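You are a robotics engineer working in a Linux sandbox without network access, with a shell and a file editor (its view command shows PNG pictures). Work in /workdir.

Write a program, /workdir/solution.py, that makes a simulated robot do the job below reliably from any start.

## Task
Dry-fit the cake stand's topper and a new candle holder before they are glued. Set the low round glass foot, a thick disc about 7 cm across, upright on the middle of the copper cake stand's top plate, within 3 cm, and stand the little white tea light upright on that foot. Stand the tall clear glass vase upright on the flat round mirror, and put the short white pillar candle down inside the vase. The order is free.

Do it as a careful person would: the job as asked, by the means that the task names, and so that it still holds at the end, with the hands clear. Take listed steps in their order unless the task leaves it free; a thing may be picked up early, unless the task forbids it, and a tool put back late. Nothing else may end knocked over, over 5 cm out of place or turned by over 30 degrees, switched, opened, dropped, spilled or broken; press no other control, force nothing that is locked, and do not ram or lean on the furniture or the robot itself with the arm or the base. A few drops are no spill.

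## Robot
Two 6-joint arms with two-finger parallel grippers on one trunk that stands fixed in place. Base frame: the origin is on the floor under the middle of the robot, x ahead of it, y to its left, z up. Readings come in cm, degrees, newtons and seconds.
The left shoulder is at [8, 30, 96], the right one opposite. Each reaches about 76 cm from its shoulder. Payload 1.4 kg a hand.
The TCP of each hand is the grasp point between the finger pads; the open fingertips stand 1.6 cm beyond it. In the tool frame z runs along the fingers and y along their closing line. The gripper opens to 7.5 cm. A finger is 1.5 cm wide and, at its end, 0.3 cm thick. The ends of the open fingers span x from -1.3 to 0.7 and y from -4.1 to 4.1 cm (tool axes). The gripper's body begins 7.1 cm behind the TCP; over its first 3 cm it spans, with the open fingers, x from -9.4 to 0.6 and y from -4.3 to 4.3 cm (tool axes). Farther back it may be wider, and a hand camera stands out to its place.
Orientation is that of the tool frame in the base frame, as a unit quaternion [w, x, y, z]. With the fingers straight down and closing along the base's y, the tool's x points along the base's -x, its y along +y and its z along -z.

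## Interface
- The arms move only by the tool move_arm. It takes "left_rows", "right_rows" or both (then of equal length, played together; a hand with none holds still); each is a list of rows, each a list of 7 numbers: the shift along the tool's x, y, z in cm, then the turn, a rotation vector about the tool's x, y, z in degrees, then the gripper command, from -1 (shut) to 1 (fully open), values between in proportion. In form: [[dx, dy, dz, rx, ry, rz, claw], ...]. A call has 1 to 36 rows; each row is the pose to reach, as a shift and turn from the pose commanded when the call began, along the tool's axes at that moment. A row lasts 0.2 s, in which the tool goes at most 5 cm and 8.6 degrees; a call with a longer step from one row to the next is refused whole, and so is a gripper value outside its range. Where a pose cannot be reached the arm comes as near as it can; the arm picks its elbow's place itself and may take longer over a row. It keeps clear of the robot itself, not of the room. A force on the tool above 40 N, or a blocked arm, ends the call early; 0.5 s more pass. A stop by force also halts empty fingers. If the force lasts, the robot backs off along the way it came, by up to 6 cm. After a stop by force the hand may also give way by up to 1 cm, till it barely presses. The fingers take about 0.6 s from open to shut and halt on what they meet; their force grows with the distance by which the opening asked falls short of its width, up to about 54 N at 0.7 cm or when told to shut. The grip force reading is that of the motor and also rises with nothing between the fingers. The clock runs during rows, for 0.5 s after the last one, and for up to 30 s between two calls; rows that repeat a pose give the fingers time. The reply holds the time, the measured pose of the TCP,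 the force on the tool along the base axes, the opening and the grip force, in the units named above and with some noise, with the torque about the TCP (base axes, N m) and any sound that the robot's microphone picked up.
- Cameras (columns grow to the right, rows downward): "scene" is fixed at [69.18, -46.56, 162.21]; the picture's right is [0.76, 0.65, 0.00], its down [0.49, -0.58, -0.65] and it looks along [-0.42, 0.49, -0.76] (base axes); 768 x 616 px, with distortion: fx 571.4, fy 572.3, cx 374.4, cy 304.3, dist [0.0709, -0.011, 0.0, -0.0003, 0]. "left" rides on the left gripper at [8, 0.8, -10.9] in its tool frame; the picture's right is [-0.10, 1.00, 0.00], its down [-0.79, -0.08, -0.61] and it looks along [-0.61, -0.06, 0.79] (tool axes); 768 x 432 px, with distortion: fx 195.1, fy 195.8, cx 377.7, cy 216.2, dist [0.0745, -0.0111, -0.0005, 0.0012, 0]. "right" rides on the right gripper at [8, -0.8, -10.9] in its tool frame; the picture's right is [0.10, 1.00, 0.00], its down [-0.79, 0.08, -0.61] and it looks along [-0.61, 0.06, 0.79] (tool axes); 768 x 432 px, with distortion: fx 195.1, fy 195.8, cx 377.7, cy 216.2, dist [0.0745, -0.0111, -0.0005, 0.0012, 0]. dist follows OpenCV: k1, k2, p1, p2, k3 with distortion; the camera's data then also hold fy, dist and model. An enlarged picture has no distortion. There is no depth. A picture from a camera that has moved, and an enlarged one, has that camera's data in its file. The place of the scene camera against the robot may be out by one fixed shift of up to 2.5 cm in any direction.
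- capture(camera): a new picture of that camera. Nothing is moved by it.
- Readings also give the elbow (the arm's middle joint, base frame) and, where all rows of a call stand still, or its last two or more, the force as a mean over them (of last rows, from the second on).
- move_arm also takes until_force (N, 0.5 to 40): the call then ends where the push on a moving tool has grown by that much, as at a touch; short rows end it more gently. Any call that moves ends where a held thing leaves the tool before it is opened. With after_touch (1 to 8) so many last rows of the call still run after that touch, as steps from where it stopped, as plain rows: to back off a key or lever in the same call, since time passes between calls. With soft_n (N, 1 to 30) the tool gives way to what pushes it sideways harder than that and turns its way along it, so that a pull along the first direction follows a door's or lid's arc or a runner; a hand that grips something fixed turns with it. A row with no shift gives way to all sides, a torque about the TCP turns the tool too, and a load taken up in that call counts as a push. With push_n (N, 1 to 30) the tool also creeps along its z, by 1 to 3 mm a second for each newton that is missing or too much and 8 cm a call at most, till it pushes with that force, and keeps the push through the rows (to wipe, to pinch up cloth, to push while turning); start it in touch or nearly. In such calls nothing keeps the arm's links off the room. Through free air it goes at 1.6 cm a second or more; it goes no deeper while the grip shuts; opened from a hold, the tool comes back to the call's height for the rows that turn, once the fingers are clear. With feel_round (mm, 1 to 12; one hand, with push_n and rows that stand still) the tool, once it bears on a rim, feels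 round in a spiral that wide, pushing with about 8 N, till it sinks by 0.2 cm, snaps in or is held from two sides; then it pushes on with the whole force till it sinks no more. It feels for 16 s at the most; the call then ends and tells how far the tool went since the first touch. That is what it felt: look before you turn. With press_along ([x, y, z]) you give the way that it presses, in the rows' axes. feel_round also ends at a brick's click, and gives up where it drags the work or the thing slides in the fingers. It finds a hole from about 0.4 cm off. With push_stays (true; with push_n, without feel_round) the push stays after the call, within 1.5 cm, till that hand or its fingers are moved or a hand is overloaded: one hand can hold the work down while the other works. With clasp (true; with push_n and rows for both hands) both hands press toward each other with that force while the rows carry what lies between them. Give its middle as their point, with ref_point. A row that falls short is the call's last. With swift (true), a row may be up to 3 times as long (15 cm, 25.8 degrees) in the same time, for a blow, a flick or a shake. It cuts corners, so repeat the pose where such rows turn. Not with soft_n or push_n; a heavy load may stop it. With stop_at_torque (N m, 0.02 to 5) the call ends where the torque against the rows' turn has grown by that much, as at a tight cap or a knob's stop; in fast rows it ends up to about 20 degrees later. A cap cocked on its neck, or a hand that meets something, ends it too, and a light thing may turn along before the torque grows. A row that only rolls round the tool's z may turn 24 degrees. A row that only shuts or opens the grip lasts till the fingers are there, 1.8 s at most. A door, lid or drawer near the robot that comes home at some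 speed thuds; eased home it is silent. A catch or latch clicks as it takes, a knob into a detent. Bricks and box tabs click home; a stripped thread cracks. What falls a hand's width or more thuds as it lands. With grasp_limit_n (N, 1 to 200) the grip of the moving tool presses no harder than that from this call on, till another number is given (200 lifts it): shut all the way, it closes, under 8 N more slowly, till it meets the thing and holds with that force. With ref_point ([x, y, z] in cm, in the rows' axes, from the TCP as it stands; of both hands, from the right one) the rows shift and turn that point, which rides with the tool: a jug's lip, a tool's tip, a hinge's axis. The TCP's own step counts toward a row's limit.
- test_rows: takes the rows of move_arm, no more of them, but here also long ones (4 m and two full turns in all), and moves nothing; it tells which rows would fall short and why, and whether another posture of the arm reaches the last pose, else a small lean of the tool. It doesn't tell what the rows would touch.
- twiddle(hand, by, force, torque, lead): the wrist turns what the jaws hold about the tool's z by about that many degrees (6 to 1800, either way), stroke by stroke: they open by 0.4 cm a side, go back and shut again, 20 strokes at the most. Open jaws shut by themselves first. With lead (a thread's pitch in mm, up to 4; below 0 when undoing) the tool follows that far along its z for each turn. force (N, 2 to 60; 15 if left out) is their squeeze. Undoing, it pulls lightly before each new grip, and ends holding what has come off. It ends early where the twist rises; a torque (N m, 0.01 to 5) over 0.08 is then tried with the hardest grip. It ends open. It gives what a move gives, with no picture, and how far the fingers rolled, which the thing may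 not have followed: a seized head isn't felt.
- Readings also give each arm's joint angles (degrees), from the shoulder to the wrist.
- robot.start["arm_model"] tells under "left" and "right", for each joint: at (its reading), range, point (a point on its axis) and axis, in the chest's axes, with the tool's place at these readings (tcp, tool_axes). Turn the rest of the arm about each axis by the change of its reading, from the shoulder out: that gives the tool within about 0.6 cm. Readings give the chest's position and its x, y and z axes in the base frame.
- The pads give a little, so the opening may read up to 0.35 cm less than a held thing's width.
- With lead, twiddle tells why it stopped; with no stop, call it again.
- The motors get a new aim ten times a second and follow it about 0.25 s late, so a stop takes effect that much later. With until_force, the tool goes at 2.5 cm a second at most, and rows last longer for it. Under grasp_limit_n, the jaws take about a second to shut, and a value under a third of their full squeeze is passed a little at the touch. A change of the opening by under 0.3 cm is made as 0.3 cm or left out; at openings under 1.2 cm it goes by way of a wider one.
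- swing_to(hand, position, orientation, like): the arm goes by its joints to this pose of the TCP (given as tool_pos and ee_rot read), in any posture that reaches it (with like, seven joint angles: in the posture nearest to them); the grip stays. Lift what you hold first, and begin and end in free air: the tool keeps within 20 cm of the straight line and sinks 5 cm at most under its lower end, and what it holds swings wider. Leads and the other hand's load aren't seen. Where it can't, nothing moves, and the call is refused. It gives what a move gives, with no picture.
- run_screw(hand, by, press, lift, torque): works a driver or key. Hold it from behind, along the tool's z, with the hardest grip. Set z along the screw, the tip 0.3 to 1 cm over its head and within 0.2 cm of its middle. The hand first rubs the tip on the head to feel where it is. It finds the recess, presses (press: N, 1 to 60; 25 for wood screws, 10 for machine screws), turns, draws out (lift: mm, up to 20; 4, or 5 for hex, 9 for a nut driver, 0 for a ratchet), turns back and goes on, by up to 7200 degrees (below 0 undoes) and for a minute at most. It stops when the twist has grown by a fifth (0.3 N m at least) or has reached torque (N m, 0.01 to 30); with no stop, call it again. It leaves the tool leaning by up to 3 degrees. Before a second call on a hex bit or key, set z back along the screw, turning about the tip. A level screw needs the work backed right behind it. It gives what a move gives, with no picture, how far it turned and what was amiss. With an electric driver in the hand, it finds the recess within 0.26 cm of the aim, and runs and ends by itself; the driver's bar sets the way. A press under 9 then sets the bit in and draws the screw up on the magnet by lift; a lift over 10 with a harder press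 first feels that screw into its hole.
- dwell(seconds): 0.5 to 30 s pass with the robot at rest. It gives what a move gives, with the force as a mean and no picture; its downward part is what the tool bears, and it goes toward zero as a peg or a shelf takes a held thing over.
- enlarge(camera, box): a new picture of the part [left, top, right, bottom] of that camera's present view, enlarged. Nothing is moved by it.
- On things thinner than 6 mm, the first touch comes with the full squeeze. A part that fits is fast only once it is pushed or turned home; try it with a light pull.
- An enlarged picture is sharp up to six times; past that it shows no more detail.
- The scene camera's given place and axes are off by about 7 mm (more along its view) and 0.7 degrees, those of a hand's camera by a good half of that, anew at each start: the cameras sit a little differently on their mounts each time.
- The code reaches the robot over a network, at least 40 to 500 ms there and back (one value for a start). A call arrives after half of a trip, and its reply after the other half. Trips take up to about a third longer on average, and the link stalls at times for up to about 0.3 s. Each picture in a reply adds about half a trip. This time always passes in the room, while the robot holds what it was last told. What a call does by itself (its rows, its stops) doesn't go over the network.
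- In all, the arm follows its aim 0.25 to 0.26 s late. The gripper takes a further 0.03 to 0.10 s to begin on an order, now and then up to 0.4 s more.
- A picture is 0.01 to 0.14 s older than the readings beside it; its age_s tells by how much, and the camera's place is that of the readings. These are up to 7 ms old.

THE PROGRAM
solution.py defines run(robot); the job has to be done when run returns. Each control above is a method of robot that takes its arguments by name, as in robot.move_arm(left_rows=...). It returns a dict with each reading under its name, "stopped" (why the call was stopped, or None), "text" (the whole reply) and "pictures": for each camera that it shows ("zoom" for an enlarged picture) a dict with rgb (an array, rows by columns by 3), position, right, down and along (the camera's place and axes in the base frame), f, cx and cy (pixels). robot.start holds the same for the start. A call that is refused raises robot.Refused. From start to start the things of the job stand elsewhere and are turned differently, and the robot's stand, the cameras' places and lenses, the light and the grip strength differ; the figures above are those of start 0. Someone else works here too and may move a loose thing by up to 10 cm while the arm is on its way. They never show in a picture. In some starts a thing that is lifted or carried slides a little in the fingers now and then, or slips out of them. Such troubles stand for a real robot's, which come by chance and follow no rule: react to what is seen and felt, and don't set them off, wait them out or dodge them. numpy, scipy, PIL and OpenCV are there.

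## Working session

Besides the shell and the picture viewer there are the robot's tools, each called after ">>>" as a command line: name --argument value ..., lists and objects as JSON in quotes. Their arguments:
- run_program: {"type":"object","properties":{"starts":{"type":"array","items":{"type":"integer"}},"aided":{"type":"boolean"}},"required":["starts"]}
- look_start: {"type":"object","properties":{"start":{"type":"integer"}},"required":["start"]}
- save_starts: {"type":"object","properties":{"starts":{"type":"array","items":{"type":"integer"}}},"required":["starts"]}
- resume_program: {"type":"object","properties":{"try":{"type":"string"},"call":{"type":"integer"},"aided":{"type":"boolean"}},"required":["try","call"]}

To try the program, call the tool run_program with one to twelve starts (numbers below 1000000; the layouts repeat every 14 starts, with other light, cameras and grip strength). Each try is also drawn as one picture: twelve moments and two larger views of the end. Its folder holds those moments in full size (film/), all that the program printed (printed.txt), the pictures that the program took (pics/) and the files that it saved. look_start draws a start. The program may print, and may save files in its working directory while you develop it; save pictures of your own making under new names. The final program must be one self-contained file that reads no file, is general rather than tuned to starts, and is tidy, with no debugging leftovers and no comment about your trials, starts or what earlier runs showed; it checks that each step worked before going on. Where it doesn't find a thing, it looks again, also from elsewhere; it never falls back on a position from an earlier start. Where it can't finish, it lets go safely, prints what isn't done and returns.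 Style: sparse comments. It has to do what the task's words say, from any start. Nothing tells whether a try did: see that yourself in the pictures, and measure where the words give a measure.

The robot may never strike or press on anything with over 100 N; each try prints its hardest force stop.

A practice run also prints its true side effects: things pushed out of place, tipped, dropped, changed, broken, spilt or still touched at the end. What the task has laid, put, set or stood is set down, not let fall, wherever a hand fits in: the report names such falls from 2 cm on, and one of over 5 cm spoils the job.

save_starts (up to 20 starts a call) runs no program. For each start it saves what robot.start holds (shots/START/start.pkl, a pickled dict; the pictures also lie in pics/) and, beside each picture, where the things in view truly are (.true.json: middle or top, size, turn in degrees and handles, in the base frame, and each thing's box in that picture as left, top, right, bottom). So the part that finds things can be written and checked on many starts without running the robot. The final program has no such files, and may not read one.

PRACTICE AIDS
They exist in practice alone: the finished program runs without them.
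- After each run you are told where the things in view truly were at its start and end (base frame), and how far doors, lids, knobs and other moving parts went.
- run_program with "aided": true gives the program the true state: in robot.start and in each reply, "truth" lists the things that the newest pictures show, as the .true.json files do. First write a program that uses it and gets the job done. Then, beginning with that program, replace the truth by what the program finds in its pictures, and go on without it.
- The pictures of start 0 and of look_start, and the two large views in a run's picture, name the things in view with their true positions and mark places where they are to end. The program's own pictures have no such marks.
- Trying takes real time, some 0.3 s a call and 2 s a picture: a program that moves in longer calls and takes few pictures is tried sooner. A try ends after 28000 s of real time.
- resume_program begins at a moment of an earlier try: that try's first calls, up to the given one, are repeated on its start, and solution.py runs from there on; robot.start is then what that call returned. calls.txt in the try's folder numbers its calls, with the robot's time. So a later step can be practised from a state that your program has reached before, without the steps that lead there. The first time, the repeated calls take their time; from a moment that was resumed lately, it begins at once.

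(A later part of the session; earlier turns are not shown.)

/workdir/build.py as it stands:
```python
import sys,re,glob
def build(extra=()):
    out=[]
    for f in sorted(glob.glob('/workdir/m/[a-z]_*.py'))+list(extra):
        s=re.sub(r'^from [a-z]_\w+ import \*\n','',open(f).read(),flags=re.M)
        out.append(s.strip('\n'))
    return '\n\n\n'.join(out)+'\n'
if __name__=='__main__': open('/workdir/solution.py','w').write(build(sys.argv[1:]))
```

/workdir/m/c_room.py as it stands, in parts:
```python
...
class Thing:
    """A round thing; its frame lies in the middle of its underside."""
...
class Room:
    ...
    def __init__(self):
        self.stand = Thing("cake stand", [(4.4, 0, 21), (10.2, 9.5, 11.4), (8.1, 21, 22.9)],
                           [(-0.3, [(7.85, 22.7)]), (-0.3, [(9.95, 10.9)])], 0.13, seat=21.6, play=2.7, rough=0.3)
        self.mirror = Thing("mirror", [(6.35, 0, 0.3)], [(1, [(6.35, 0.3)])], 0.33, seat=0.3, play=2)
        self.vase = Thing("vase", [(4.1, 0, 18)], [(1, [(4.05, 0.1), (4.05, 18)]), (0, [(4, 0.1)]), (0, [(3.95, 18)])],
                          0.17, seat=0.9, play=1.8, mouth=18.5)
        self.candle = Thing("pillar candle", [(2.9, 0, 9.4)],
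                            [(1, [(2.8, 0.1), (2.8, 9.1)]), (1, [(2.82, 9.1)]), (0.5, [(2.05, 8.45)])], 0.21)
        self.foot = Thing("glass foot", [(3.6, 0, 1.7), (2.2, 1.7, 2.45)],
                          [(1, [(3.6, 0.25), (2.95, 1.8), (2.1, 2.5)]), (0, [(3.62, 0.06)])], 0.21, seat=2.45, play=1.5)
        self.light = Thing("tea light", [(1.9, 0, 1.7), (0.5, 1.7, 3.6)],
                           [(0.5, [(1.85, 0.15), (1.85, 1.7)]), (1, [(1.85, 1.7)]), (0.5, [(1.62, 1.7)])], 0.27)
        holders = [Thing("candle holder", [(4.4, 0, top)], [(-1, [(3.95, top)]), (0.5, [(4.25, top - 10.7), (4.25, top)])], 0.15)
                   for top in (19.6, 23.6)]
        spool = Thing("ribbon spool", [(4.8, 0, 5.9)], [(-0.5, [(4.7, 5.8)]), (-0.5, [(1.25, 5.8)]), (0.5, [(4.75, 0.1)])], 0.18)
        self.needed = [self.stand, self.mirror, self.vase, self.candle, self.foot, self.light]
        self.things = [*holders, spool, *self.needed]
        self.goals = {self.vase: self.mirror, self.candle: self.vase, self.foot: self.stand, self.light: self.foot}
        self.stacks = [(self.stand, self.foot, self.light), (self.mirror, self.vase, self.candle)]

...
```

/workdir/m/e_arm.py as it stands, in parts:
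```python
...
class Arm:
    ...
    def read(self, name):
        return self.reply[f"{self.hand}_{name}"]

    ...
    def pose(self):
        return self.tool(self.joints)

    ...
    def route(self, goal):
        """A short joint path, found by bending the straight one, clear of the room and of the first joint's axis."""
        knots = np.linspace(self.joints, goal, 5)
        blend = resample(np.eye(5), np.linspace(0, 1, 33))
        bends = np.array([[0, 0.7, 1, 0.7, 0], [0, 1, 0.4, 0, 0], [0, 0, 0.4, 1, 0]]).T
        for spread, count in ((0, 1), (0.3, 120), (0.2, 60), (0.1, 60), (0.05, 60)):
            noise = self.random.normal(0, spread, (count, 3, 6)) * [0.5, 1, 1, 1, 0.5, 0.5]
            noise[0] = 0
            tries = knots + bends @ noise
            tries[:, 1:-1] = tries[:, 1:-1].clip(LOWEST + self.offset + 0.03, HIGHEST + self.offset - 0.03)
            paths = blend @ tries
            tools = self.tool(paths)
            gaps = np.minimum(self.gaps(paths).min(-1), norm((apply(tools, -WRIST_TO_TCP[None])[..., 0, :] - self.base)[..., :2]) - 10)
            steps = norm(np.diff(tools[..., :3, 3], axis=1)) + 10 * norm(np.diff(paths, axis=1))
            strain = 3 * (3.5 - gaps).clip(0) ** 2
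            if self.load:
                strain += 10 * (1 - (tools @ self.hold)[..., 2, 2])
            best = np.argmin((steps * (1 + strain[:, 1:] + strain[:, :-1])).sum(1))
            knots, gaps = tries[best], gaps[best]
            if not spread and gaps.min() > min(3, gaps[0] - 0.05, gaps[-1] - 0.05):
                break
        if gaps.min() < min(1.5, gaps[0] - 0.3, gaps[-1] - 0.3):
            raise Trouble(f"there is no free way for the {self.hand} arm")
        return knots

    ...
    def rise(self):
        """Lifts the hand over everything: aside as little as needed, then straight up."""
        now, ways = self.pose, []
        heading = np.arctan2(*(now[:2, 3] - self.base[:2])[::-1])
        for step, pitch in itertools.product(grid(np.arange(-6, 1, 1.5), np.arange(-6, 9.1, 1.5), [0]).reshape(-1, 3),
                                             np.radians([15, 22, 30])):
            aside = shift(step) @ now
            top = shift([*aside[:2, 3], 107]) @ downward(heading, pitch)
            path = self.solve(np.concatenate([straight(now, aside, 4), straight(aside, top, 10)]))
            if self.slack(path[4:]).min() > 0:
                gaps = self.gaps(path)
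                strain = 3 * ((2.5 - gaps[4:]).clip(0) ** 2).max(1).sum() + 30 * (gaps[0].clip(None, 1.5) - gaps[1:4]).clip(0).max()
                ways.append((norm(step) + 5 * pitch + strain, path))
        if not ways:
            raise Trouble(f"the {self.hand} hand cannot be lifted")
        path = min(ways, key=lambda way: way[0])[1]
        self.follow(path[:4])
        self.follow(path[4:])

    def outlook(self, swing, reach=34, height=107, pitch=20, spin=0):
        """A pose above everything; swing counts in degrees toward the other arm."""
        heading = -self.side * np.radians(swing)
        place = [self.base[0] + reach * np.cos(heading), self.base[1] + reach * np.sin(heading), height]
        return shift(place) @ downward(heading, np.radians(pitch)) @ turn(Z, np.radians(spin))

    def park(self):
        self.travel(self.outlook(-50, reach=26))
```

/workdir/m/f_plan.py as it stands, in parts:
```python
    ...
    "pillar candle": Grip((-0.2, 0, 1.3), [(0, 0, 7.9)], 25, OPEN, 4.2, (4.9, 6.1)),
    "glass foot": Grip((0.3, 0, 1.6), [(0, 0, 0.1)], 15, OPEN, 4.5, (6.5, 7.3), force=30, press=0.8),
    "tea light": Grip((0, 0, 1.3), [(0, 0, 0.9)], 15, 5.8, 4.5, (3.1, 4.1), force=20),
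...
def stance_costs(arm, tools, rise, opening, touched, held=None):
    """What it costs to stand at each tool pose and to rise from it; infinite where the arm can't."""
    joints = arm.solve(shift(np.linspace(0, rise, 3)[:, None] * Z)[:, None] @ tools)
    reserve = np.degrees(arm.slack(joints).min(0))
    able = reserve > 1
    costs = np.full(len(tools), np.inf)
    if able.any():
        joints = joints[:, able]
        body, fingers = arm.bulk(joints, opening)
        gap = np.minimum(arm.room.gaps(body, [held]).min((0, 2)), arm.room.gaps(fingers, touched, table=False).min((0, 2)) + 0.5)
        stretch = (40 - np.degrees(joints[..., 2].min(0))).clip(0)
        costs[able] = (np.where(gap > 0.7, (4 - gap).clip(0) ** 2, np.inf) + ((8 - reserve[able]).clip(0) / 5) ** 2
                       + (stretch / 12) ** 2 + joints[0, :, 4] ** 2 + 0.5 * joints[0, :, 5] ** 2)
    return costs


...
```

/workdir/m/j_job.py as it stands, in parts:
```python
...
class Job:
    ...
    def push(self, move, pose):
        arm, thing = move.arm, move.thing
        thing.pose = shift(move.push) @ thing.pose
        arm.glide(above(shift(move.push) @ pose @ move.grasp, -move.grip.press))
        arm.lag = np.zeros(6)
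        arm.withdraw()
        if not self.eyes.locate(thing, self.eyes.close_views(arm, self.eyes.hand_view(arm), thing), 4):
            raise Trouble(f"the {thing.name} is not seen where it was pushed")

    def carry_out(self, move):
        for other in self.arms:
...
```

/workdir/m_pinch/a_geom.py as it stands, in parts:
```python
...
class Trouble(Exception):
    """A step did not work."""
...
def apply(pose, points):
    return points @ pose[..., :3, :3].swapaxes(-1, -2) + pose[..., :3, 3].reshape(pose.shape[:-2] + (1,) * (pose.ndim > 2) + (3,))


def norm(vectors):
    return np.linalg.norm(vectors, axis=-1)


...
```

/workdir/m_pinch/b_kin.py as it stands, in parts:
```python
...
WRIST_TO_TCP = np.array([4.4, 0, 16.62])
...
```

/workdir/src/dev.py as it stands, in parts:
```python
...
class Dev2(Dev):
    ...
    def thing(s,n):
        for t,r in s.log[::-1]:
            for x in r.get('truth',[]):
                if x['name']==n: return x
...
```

```bash
cd /workdir && cat m/g_calib.py m/h_find.py m/i_eyes.py; cat dev/trace.py dev/rec.py tr.sh
```

```text
from d_view import *
from f_plan import *
# ---------------------------------------------------------------- where the cameras truly are, by the table's grain

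CELL = 0.125
TABLE_CELLS = grid(np.arange(15, 95, CELL), np.arange(-50, 50, CELL), [TABLE])[:, :, 0]
PATCH = 18


def grain(view):
    """The fine pattern of the table top as from above, and where the view shows it sharply enough."""
    span = norm(TABLE_CELLS - view.eye)
    seen = view.shows(TABLE_CELLS) & (span ** 2 / (view.eye[2] - TABLE) < 0.5 * view.focal[0])
    light = view.sample(view.light() @ np.float32([0.15, 0.4, 0.45]), view.project(TABLE_CELLS))
    mask = seen.astype(np.float32)
    fine, coarse = (cv2.GaussianBlur(light * mask, (0, 0), s) / (cv2.GaussianBlur(mask, (0, 0), s) + 1e-6)
                    for s in (1.3, 5))
    return np.tanh((fine - coarse) * mask / 0.03), seen


def peak_offset(before, top, after):
    return 0.5 * (after - before) / (2 * top - before - after + 1e-9)


def match_grain(chart, view, reach):
    """Pairs of table points: where the view puts a patch of grain, and where the chart has it."""
    pattern, seen = grain(view)
    whole = ndimage.minimum_filter(seen, 2 * PATCH + 1, mode="constant")
    padded, pairs = np.pad(chart, reach), []
    for i, j in np.argwhere(whole[::PATCH, ::PATCH]) * PATCH:
        patch = pattern[i - PATCH:i + PATCH + 1, j - PATCH:j + PATCH + 1]
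        fit = cv2.matchTemplate(padded[i - PATCH:i + PATCH + 2 * reach + 1, j - PATCH:j + PATCH + 2 * reach + 1],
                                patch, cv2.TM_CCOEFF_NORMED)
        a, b = np.unravel_index(fit.argmax(), fit.shape)
        if fit[a, b] > 0.45 and 0 < min(a, b) and max(a, b) < 2 * reach:
            moved = [a + peak_offset(*fit[a - 1:a + 2, b]) - reach, b + peak_offset(*fit[a, b - 1:b + 2]) - reach, 0]
            pairs.append([TABLE_CELLS[i, j], TABLE_CELLS[i, j] + CELL * np.array(moved)])
    pairs = np.array(pairs).reshape(-1, 2, 3)
    if len(pairs) < 8:
        return pairs[:0]
    _, agree = cv2.findHomography(pairs[:, 0, :2], pairs[:, 1, :2], cv2.RANSAC, 0.3, maxIters=5000)
    return pairs[agree.ravel() > 0]


def on_table(pose, rays):
    along = rays @ pose[:3, :3].T
    return pose[:3, 3] + along * (TABLE - pose[2, 3]) / along[:, 2:]


class Shot:
    """A picture from a hand camera, tied to the chart of the table."""
    WANDER = np.radians([0.25, 0.25, 0.3, 0.5, 0.5, 0.5])
    OFFSET = np.radians([1, 1, 1.5, 3, 3, 3])

    def __init__(self, arm):
        self.arm, self.offset = arm, arm.offset
        self.picture = arm.robot.capture(camera=arm.hand)["pictures"][arm.hand]
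        self.read = arm.solve(given_pose(self.picture) @ inv(arm.given_mount))
        self.own_parts = placed(inv(arm.pose), np.vstack(arm.bulk(arm.joints)))
        self.rays = self.points = np.zeros((0, 3))

    def camera(self, offset):
        return self.arm.tool(self.read + offset) @ self.arm.mount

    def view(self):
        return View(self.picture, self.camera(self.offset), placed(self.arm.tool(self.read + self.offset), self.own_parts))

    def misses(self, offset, points):
        local = apply(inv(self.camera(offset)), points)
        miss = (local / norm(local)[:, None] - self.rays) / 0.003
        return (miss / (1 + (miss ** 2).sum(1, keepdims=True) / 4) ** 0.3).ravel()

    def tie(self, chart, reaches, spread):
        """Finds the joint offsets that lay the picture on the chart; tells whether that worked."""
        first = self.offset
        for reach in reaches:
            view = self.view()
            pairs = match_grain(chart, view, reach)
            self.rays, self.points = view.rays(pairs[:, 0]), pairs[:, 1]
            self.offset = least_squares(lambda offset: np.r_[self.misses(offset, self.points),
                                                             (offset - self.arm.usual_offset) / spread],
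                                        self.offset, x_scale=0.01).x
        if len(self.points) < 25:
            self.offset = first
        return len(self.points) >= 25


def adjust(given, charted, shots):
    """Fits the scene camera's pose and all the shots' offsets together; the chart was drawn from the pose charted."""
    scene_rays = [apply(inv(charted), shot.points) for shot in shots]
    groups = [[k for k, shot in enumerate(shots) if shot.arm is arm] for arm in dict.fromkeys(shot.arm for shot in shots)]

    def misses(x):
        pose, offsets = given @ twist(x[:6]), x[6:].reshape(-1, 6)
        parts = [x[:3] / 1.5, x[3:6] / np.radians(0.6)]
        parts += [shot.misses(offset, on_table(pose, rays)) for shot, offset, rays in zip(shots, offsets, scene_rays)]
        for group in groups:
            usual = offsets[group].mean(0)
            parts += [usual / Shot.OFFSET, ((offsets[group] - usual) / Shot.WANDER).ravel()]
        return np.concatenate(parts)

    first = np.concatenate([untwist(inv(given) @ charted)] + [shot.offset for shot in shots])
    x = least_squares(misses, first, x_scale="jac", max_nfev=25).x
    for shot, offset in zip(shots, x[6:].reshape(-1, 6)):
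        shot.offset = offset
    for group in groups:
        arm = shots[group[0]].arm
        arm.offset = arm.usual_offset = np.mean([shots[k].offset for k in group], 0)
    return given @ twist(x[:6])


FINGER_EDGE = np.array([[0.7, 1.1, -2.4], [0.7, 0.7, -1.0], [0.7, 0.2, 1.55], [0.7, 0, 1.6], [-0.3, 0, 1.6], [-3.1, 0, -1.3]])


def measure_mount(arm, views):
    """Moves the hand camera's mount until the open fingers lie where the views, all from the given mount, show them."""
    line = resample(FINGER_EDGE, np.linspace(0, 1, 41)) + [0, OPEN / 2, 0]
    lines = np.array([line, line * [1, -1, 1]])
    points, steps = (lines[:, 1:] + lines[:, :-1]).reshape(-1, 3) / 2, np.diff(lines, axis=1).reshape(-1, 3)

    def score(moves, leeway):
        return np.mean([view.support(points - moves[:, None], steps, 0, leeway)[0] for view in views], 0)

    move = climb(score, np.full(3, 0.4), (0.16, 0.08, 0.04), 600)
    if score(move[None], 0.08)[0] > 0.3:
        arm.mount = shift(move) @ arm.given_mount
from g_calib import *
# ---------------------------------------------------------------- finding things by their outlines

def strokes(outline, poses, eye, count):
    """Short strokes along a thing's outline as seen from the eye, for each of its poses."""
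    local = apply(inv(poses), eye[None])[:, 0]
    away, above = norm(local[:, :2])[:, None] + 1e-6, local[:, 2:]
    frames = poses @ turn(Z, np.arctan2(local[:, 1], local[:, 0]))
    points, steps, tints = [], [], []
    for tint, profile in outline:
        r, z = np.array(profile, float).T
        grazing = np.arccos(np.clip((r[:-1] + np.diff(r) / np.diff(z) * (above - z[:-1])) / away, -1, 1))
        angles = np.c_[np.pi * (above < z[0]), grazing.repeat(2, 1), np.pi * (above > z[-1])]
        blend = resample(np.eye(2 * len(r)), np.linspace(0, 1, count * max(2, 2 * len(r) - 1) + 1)).T
        r, z, angles = r.repeat(2) @ blend, z.repeat(2) @ blend, angles @ blend
        half = np.stack([r * np.cos(angles), r * np.sin(angles), z + 0 * angles], -1)
        line = apply(frames, np.concatenate([half, half[:, -2::-1] * [1, -1, 1]], 1))
        points.append(line[:, :-1])
        steps.append(np.diff(line, axis=1))
        tints.append(np.full(line.shape[1] - 1, tint))
    return np.concatenate(points, 1), np.concatenate(steps, 1), np.concatenate(tints)


def likeness(thing, poses, views, leeway):
    """How well the views bear out the thing at each pose. Glare can blind a view, so the better ones count more."""
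    count, leeway = int(np.clip(2.5 / leeway, 4, 16)), max(leeway, thing.rough)
    fit, shown = np.stack([view.support(*strokes(thing.outline, poses, view.eye, count), leeway) for view in views], 1)
    weights = np.linspace(1, 0.4, len(views))[np.argsort(-fit, 0).argsort(0)]
    return (weights * fit).sum(0) / ((weights * shown).sum(0) + 0.3 * np.sqrt(weights.sum(0)))


def sightings(thing, views, places):
    """The best fits of the upright thing on a grid of places, as (likeness, place)."""
    step = norm(places[0, 1] - places[0, 0])
    coarse = np.concatenate([likeness(thing, shift(part), views, 0.6 * step)
                             for part in np.array_split(places.reshape(-1, 3), places.size // 4000 + 1)])
    coarse = coarse.reshape(places.shape[:2])
    peaks = coarse == ndimage.maximum_filter(coarse, 3)
    for place in places[peaks][np.argsort(-coarse[peaks])[:2 + len(places) // 6]]:
        move = climb(lambda moves, leeway: likeness(thing, shift(place + moves @ [X, Y]), views, leeway),
                     np.full(2, 0.6 * step), (0.25, 0.12), 25)
        place = place + move @ [X, Y]
        yield sum(likeness(thing, shift([place]), views, leeway)[0] for leeway in (0.25, 0.12)) / 2, place


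def patch(middle, reach):
    steps = np.linspace(-reach, reach, int(13 + 1.6 * reach))
    return middle + grid(steps, steps, [0])[:, :, 0]


def aim_error(thing, view, sure):
    """How far a hand's view has a thing from its place; a camera that is unsure of its own may also be off in height."""
    def score(moves, leeway):
        return likeness(thing, shift(moves) @ thing.pose, [view], leeway)

    move = climb(score, np.array([0.3, 0.3, 1e-3 if sure else 0.25]), (0.2, 0.1, 0.05), 80)
    return move * (score(move[None], 0.1)[0] > 0.8 * thing.least)


def measure_hold(arm, views):
    """Finds how the load has slid and turned in the fingers; a low one shows best in the hand's own view, the first."""
    tool = arm.pose
    pinch, side = apply(tool, np.array(arm.grip.on_tool)), tool[:3, 1]
    axes = np.array([np.cross(side, Z), side, Z])

    def poses(moves):
        return shift(pinch + moves[:, :3] @ axes) @ turn(moves[:, 3:] @ axes[:2]) @ shift(-pinch) @ tool @ arm.hold

    def score(moves, leeway):
        return likeness(arm.load, poses(moves), views if tall else views[:1], leeway)

    tall = arm.load.height > 5
    sink, lean = (0.6, 0.07) if tall else (0.25, 0.03)
    move = climb(score, np.array([0.25, 0.2, sink, lean / 2, lean]), (0.4, 0.2, 0.1), 200)[None]
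    if score(move, 0.15)[0] > 0.6 * arm.load.least:
        arm.hold = inv(tool) @ poses(move)[0]
from h_find import *
# ---------------------------------------------------------------- looking

WORK_BOX = grid([22, 80], [-42, 44], [TABLE, TABLE + 14]).reshape(-1, 3)
WORK_PLACES = grid(np.arange(22, 82, 0.8), np.arange(-42, 50, 0.8), [TABLE])[:, :, 0]
FINGER_BOX = grid([-3, 3], [-6, 6], [-2.5, 3]).reshape(-1, 3)
OUTLOOKS = {"right": [(5, 36, 107, 22, -30), (35, 40, 105, 22, 0), (30, 44, 106, 28, 60), (55, 44, 106, 28, 50)],
            "left": [(30, 38, 108, 28, 0), (50, 40, 106, 28, -10), (50, 44, 106, 30, -60), (60, 48, 106, 32, -70)]}


class Eyes:
    def __init__(self, robot, room, arms):
        self.robot, self.room, self.arms = robot, room, arms
        self.given = self.pose = given_pose(robot.start["pictures"]["scene"])
        self.chart = None
        self.rounds = 0

    def scene_view(self, points=WORK_BOX, zoom=2.4):
        picture = self.robot.capture(camera="scene")["pictures"]["scene"]
        cover = np.vstack([part for arm in self.arms for part in arm.bulk(arm.joints)])
        return enlarged(self.robot, "scene", View(picture, self.pose, cover), points, zoom)

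    def scene_close(self, thing):
        return [self.scene_view(thing.box(2.5), 1)]

    def hand_view(self, arm):
        """A picture from where the arm stands; it also tells the arm where that truly is."""
        shot = Shot(arm)
        arm.sure = shot.tie(self.chart, (16, 4), 2 * Shot.WANDER if arm.load else Shot.WANDER)
        arm.offset = shot.offset
        return shot.view()

    def close_views(self, arm, wide, *things):
        """The things, enlarged from the hand's view and from the scene camera."""
        points = np.vstack([thing.box(2.5) for thing in things])
        return [enlarged(self.robot, arm.hand, wide, points, 1), self.scene_view(points, 1)]

    def outlooks(self, arm):
        """Poses to look from; after the first round they stray a little."""
        for usual in OUTLOOKS[arm.hand]:
            strayed = arm.outlook(*(usual + np.clip(self.rounds - 1, 0, 2) * arm.random.uniform(-1, 1, 5) * [3, 1.5, 0, 2, 10]))
            joints = arm.solve(strayed)
            yield strayed if arm.slack(joints) > 0.03 and arm.gaps(joints).min() > 3 else arm.outlook(*usual)

    def survey(self):
        """Lifts the arms one by one, ties all cameras to the table's grain and finds the things."""
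        shots, wide = [], []
        self.rounds += 1
        for arm in self.arms:
            arm.set_fingers(0)
            arm.rise()
            arm.set_fingers(OPEN)
            tips = []
            for pose in self.outlooks(arm):
                arm.travel(pose)
                shots.append(Shot(arm))
                wide.append(enlarged(self.robot, arm.hand, shots[-1].view(), WORK_BOX, 2))
                tips.append(enlarged(self.robot, arm.hand, View(shots[-1].picture, arm.given_mount), FINGER_BOX, 1))
            arm.park()
            measure_mount(arm, tips)
            scene = self.scene_view()
            chart = grain(scene)[0]
            tied = [shot for shot in shots if shot.tie(chart, (56, 10, 4), Shot.OFFSET)]
            if not any(shot.arm is arm for shot in tied):
                raise Trouble(f"the {arm.hand} camera cannot be tied to the table")
            scene.pose = self.pose = adjust(self.given, self.pose, tied)
            views = [scene] + [view.seen_from(shot.view()) for shot, view in zip(shots, wide) if shot in tied]
            self.search(self.room.stand, views)
        self.chart = sum(grain(view)[0] for view in [scene, *views])
        for thing in self.room.things:
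            self.search(thing, views)

    def look_around(self):
        """Views of the whole table from above, from other places each time; the arms end parked."""
        views = []
        self.rounds += 1
        for arm in self.arms:
            for pose in self.outlooks(arm):
                arm.travel(pose)
                view = self.hand_view(arm)
                if arm.sure:
                    views.append(enlarged(self.robot, arm.hand, view, WORK_BOX, 2))
            arm.park()
        return [self.scene_view(), *views]

    def best_sighting(self, thing, views, grids):
        """The likeness and place of the best fit that leaves room for the other things."""
        others = [other for other in self.room.things if not other.missing and other not in self.room.stack_of(thing)]
        found = [sighting for places in grids for sighting in sightings(thing, views, places)]
        free = [(fit, place) for fit, place in found
                if all(norm(place - other.place) > 0.8 * (thing.bulk[0][0] + other.bulk[0][0]) for other in others)]
        return max(free, key=lambda sighting: sighting[0], default=(0, None))

    def search(self, thing, views):
        """Looks for a thing all over the table and on what it belongs on; tells whether it is seen."""
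        stack = self.room.stack_of(thing)
        seats = [patch(lower.top, lower.bulk[-1][0]) for lower in stack[:stack.index(thing)] if not lower.missing]
        fit, place = self.best_sighting(thing, views, [WORK_PLACES, *seats])
        if fit > thing.least:
            thing.pose, thing.missing = shift(place), False
        return fit > thing.least

    def locate(self, thing, views, reach=2.4):
        """Looks for a thing near its last place; tells whether it is seen."""
        fit, place = self.best_sighting(thing, views, [patch(thing.place, reach)])
        if fit > thing.least:
            thing.pose = shift(place)
        return fit > thing.least

    def notice_moves(self, things, views):
        """Follows things that someone has moved across the table; tells whether there were any."""
        moved = False
        for thing in things:
            here = self.best_sighting(thing, views, [patch(thing.place, 1.6)])[0]
            if here < 1.3 * thing.least:
                fit, place = self.best_sighting(thing, views, [patch([*thing.place[:2], TABLE], 12)])
                if fit > max(thing.least, 1.6 * here):
                    thing.pose, moved = shift(place), True
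        return moved
TRUE={'cake stand':"cake stand's top plate",'mirror':'round mirror','vase':'glass vase','pillar candle':'short pillar candle','glass foot':'glass foot','tea light':'tea light'}
MID={'cake stand':21.6,'mirror':.3,'vase':9,'pillar candle':4.7,'glass foot':1.22,'tea light':1.8}
REC=None; LINES=[]; HELD=None
def say(*a): LINES.append(f'[{len(REC.log)-1}] '+' '.join(str(x) for x in a))
def tru(thing):
    for _,_,r in REC.log[::-1]:
        for x in r.get('truth',[]):
            if x['name']==TRUE.get(thing.name) and (thing.name!='mirror' or 'top' in x): return np.array(x.get('centre',x.get('top')))-Z*MID[thing.name],x.get('tilt')
    return None,None
def pack(v):
    if not hasattr(v,'packed'): v.packed=(cv2.imencode('.jpg',v.rgb,[1,95])[1],v.focal,v.centre,v.dist,None if np.isscalar(v.filled) else cv2.imencode('.png',(v.filled>0).astype(np.uint8))[1],v.pose,v.cover)
    return v.packed
def wrap(owner,name,after):
    old=getattr(owner,name) if owner else globals()[name]
    def new(*a,**k):
        pre=getattr(after,'pre',lambda *a,**k:None)(*a,**k); r=old(*a,**k); after(r,pre,*a,**k); return r
    setattr(owner,name,new) if owner else globals().__setitem__(name,new)
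def a_sight(r,pre,s,thing,views,grids):
    n=grids[0].shape[0]; say('  sight',thing.name,'n',n,'views',len(views),'fit %.2f'%r[0],r[1],'each',np.array([likeness(thing,shift([r[1]]),[v],.15)[0] for v in views]) if r[1] is not None else '','true',*tru(thing))
    if n<50 and n!=15: REC.note('sight',thing=thing.name,views=[pack(v) for v in views],place=r[1],n=n,truth=tru(thing),fit=r[0])
wrap(Eyes,'best_sighting',a_sight)
def a_close(r,pre,thing,view,sure): say('  aim',thing.name,sure,r)
wrap(None,'aim_error',a_close)
def a_letgo(r,pre,s,arm,*o): say('  LETGO',pre)
def p_letgo(s,arm,*o):
    t=arm.load; su=s.room.goals[t]; a,tilt=tru(t); b=tru(su)[0]
    return None if a is None or b is None else f'{t.name} off {a-b-su.seat*Z} tilt {tilt}'
a_letgo.pre=p_letgo
wrap(Job,'leave',a_letgo)
def a_hold(r,pre,arm,views):
    P=arm.pose@arm.hold; B=arm.pose@pre; say('  hold',arm.load.name,(P-B)[:3,3],np.array([likeness(arm.load,P[None],[v],.15)[0] for v in views]),'at',P[:3,3],'tilt %.1f'%np.degrees(np.arccos(min(1,P[2,2]))),'true',*tru(arm.load),'w',arm.read('grip_width'))
    REC.note('hold',thing=arm.load.name,views=[pack(v) for v in views],tool=arm.pose,before=pre,after=arm.hold,truth=tru(arm.load))
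a_hold.pre=lambda arm,view: arm.hold.copy()
wrap(None,'measure_hold',a_hold)
def a_move(r,pre,arms,room):
    global HELD; HELD=r and r.thing.name
    if r and r.arm: say('MOVE',r.thing.name,r.arm.hand,'cost %.1f'%r.cost,'pitch %.0f'%np.degrees(-np.arcsin(r.grasp[2,0])),'head %.0f'%np.degrees(np.arctan2(-r.grasp[0,1],r.grasp[1,1])),'' if r.push is None else f'SLIDE {r.push} lean {np.degrees(np.arccos(-r.grasp[2,2])):.0f}')
    else: say('MOVE none',r and r.thing.name)
wrap(None,'next_move',a_move)
def a_glide(r,pre,arm,goal,*a,**k): say('   glide err',arm.pose[:3,3]-goal[:3,3],'z %.1f'%goal[2,3],'F',arm.read('wrist_force'))
wrap(Arm,'glide',a_glide)
def a_settle(r,pre,arm,goal,*a,**k): say('   settle err',arm.pose[:3,3]-goal[:3,3],'rot %.1f'%np.degrees(norm(untwist(inv(goal)@arm.pose)[3:])))
wrap(Arm,'settle',a_settle)
def a_fing(r,pre,arm,*a,**k): say('   fingers',a,arm.read('grip_width'),arm.read('grip_force'),'moved',arm.pose[:3,3]-pre,'THUD' if 'heard' in arm.reply['text'] else '')
a_fing.pre=lambda arm,*a,**k: arm.pose[:3,3]
wrap(Arm,'set_fingers',a_fing)
def a_route(r,pre,arm,goal): g=arm.gaps(resample(r,np.linspace(0,1,40))).min(-1); say('   route',arm.hand,'gaps %.1f %.1f %.1f'%(g[0],g.min(),g[-1]))
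wrap(Arm,'route',a_route)
def a_tie(r,pre,s,*a): say('   tie',len(s.points),(s.arm.tool(s.read+s.offset)-s.arm.tool(s.read+pre))[:3,3])
a_tie.pre=lambda s,*a: s.offset
wrap(Shot,'tie',a_tie)
_init=Trouble.__init__
def _tr(s,*a): _init(s,*a); say('TROUBLE',*a,'|',REC.log[-1][2].get('stopped'),REC.log[-1][2].get('time'),*[(n,x.get('centre'),x.get('tilt')) for x in REC.log[-1][2].get('truth',[]) for n in TRUE if x['name']==TRUE[n] and n in str(a)+str(HELD)])
Trouble.__init__=_tr
_run=run
def run(robot):
    global REC
    REC=Recorder(robot); t0=time.process_time()
    try: _run(REC)
    finally:
        open('trace.txt','w').write('\n'.join(LINES)+f'\ncpu {time.process_time()-t0:.0f} rss {__import__("resource").getrusage(0).ru_maxrss//1024}\n')
        REC.log=[(n,k,{a:b for a,b in r.items() if a!='pictures' or i==0}) for i,(n,k,r) in enumerate(REC.log)]; REC.save()
import pickle, time, traceback
np.set_printoptions(linewidth=200, suppress=True, precision=2)
class Recorder:
    def __init__(s, robot):
        s.robot = robot; s.start = robot.start; s.Refused = robot.Refused; s.log = [('start', {}, robot.start)]; s.notes = []
    def __getattr__(s, name):
        def call(**kw):
            r = getattr(s.robot, name)(**kw); s.log.append((name, kw, {a:b for a,b in r.items() if a!='pictures'})); return r
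        return call
    def note(s, tag, **kw): s.notes.append((len(s.log) - 1, tag, kw))
    def truth(s, n):
        for _, _, r in s.log[::-1]:
            for x in r.get('truth', []):
                if x['name'] == n: return np.array(x.get('centre', x.get('top')))
    def save(s): pickle.dump((s.log, s.notes), open('log.pkl', 'wb'))
#!/bin/bash
# tr.sh run from to
awk -v a=${2:-0} -v b=${3:-9999} '{n=substr($1,2)+0; if(n>=a&&n<=b) print}' /workdir/runs/$1/trace.txt | sed -E 's/ each \[[^]]*\]//; s/ F \[.*//; s/  +/ /g' | grep -v -E "${4:-route|n 5 views}" | cut -c1-165
```

```bash
cd /workdir && python3 - <<'E'
import re
p='m/f_plan.py'; s=open(p).read()
s=s.replace("(6.5, 7.3), force=30, press=0.8)","(6.5, 7.3), force=15, press=0.8)"); open(p,'w').write(s)
p='m/j_job.py'; s=open(p).read()
s=s.replace('''            raise Trouble(f"the {thing.name} is not seen where it was pushed")
''','''            raise Trouble(f"the {thing.name} is not seen where it was pushed")
        arm.park()
'''); open(p,'w').write(s)
E
python3 build.py && wc solution.py && awk 'length>125{print FILENAME": "FNR": "length}' solution.py; python3 -m pyflakes solution.py 2>&1 | head; python3 - <<'E'
import ast,re
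src=open('/workdir/solution.py').read()
t=ast.parse(src)
names=[n.name for n in ast.walk(t) if isinstance(n,(ast.FunctionDef,ast.ClassDef))]
names+=[x.id for n in t.body if isinstance(n,ast.Assign) for tt in n.targets for x in ast.walk(tt) if isinstance(x,ast.Name)]
for n in names:
    if len(re.findall(r'\b'+n+r'\b',src))<2: print('unused',n)
E
ls runs | tail -12; cat t14.py
```

```text
 1313  7235 61856 solution.py
solution.py: 49: 130
solution.py: 215: 129
solution.py: 217: 129
solution.py: 531: 135
solution.py: 570: 132
solution.py: 648: 129
solution.py: 841: 126
solution.py: 974: 128
python3.13: No module named pyflakes
unused run
027_start8
028_start11
028_start3
028_start7
028_start8
029_start3
029_start7
030_start7
031_start7
032_start7
033_start7
034_start7
from devlib import *
import glob
from j_job import *
NM={'glass vase':9,'short pillar candle':4.7,'glass foot':1.22,'tea light':1.8}
for f in sorted(glob.glob('runs/'+sys.argv[1]+'/log.pkl')):
    log,_=pickle.load(open(f,'rb')); cur=None
    for i,(n,k,r) in enumerate(log):
        if n!='move_arm': continue
        h='left' if 'left_rows' in k else 'right'; g=k[h+'_rows'][-1][6]; tr={x['name']:np.array(x['centre']) for x in r.get('truth',[]) if x['name'] in NM}
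        p=np.array(r[h+'_tool_pos'])
        if 'grasp_limit_n' in k and g==-1 and r[h+'_grip_width']>0.2 and tr:
            nm=min(tr,key=lambda a:norm((tr[a]-p)[:2])); cur=[nm,p[2]-tr[nm][2],[],r['time'],h,i]
        elif cur and h==cur[4]:
            if g>-1 or r['stopped']:
                s=[f'{t:.0f}s:{z:.1f}/{d:.1f}' for t,z,d in cur[2]]
                if r['stopped'] or max([0]+[d for _,_,d in cur[2]])>0.6: print(f[5:-8],cur[5],cur[0],*s,'SLIP %.0fs'%(r['time']-cur[3]) if r['stopped'] else '')
                cur=None
            elif cur[0] in tr: cur[2].append((r['time']-cur[3],tr[cur[0]][2]-NM[cur[0]]-76,p[2]-tr[cur[0]][2]-cur[1]))
```

```bash
cd /workdir && python3 - <<'E'
def rep(p,a,b):
    s=open(p).read(); assert s.count(a)==1,(p,a); open(p,'w').write(s.replace(a,b))
rep('m/a_geom.py','''    return points @ pose[..., :3, :3].swapaxes(-1, -2) + pose[..., :3, 3].reshape(pose.shape[:-2] + (1,) * (pose.ndim > 2) + (3,))
''','''    origin = pose[..., None, :3, 3] if pose.ndim > 2 else pose[:3, 3]
    return points @ pose[..., :3, :3].swapaxes(-1, -2) + origin
''')
rep('m/c_room.py','''        holders = [Thing("candle holder", [(4.4, 0, top)], [(-1, [(3.95, top)]), (0.5, [(4.25, top - 10.7), (4.25, top)])], 0.15)
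                   for top in (19.6, 23.6)]
        spool = Thing("ribbon spool", [(4.8, 0, 5.9)], [(-0.5, [(4.7, 5.8)]), (-0.5, [(1.25, 5.8)]), (0.5, [(4.75, 0.1)])], 0.18)
''','''        holders = [Thing("candle holder", [(4.4, 0, top)],
                         [(-1, [(3.95, top)]), (0.5, [(4.25, top - 10.7), (4.25, top)])], 0.15) for top in (19.6, 23.6)]
        spool = Thing("ribbon spool", [(4.8, 0, 5.9)],
                      [(-0.5, [(4.7, 5.8)]), (-0.5, [(1.25, 5.8)]), (0.5, [(4.75, 0.1)])], 0.18)
''')
rep('m/e_arm.py','''            gaps = np.minimum(self.gaps(paths).min(-1), norm((apply(tools, -WRIST_TO_TCP[None])[..., 0, :] - self.base)[..., :2]) - 10)
''','''            wrists = apply(tools, -WRIST_TO_TCP[None])[..., 0, :] - self.base
            gaps = np.minimum(self.gaps(paths).min(-1), norm(wrists[..., :2]) - 10)
''')
rep('m/e_arm.py','''                strain = 3 * ((2.5 - gaps[4:]).clip(0) ** 2).max(1).sum() + 30 * (gaps[0].clip(None, 1.5) - gaps[1:4]).clip(0).max()
''','''                strain = 3 * ((2.5 - gaps[4:]).clip(0) ** 2).max(1).sum()
                strain += 30 * (gaps[0].clip(None, 1.5) - gaps[1:4]).clip(0).max()
''')
rep('m/f_plan.py','''        gap = np.minimum(arm.room.gaps(body, [held]).min((0, 2)), arm.room.gaps(fingers, touched, table=False).min((0, 2)) + 0.5)
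''','''        gap = np.minimum(arm.room.gaps(body, [held]).min((0, 2)),
                         arm.room.gaps(fingers, touched, table=False).min((0, 2)) + 0.5)
''')
rep('m/i_eyes.py','''            strayed = arm.outlook(*(usual + np.clip(self.rounds - 1, 0, 2) * arm.random.uniform(-1, 1, 5) * [3, 1.5, 0, 2, 10]))
''','''            stray = np.clip(self.rounds - 1, 0, 2) * arm.random.uniform(-1, 1, 5) * [3, 1.5, 0, 2, 10]
            strayed = arm.outlook(*(usual + stray))
''')
rep('m/g_calib.py','''FINGER_EDGE = np.array([[0.7, 1.1, -2.4], [0.7, 0.7, -1.0], [0.7, 0.2, 1.55], [0.7, 0, 1.6], [-0.3, 0, 1.6], [-3.1, 0, -1.3]])
''','''FINGER_EDGE = np.array([[0.7, 1.1, -2.4], [0.7, 0.7, -1.0], [0.7, 0.2, 1.55], [0.7, 0, 1.6], [-0.3, 0, 1.6],
                        [-3.1, 0, -1.3]])
''')
E
python3 build.py && awk 'length>124{print FNR": "length}' solution.py; python3 -c "import solution"; cp solution.py /tmp/sol_v1.py
```

```text
(no output)
```

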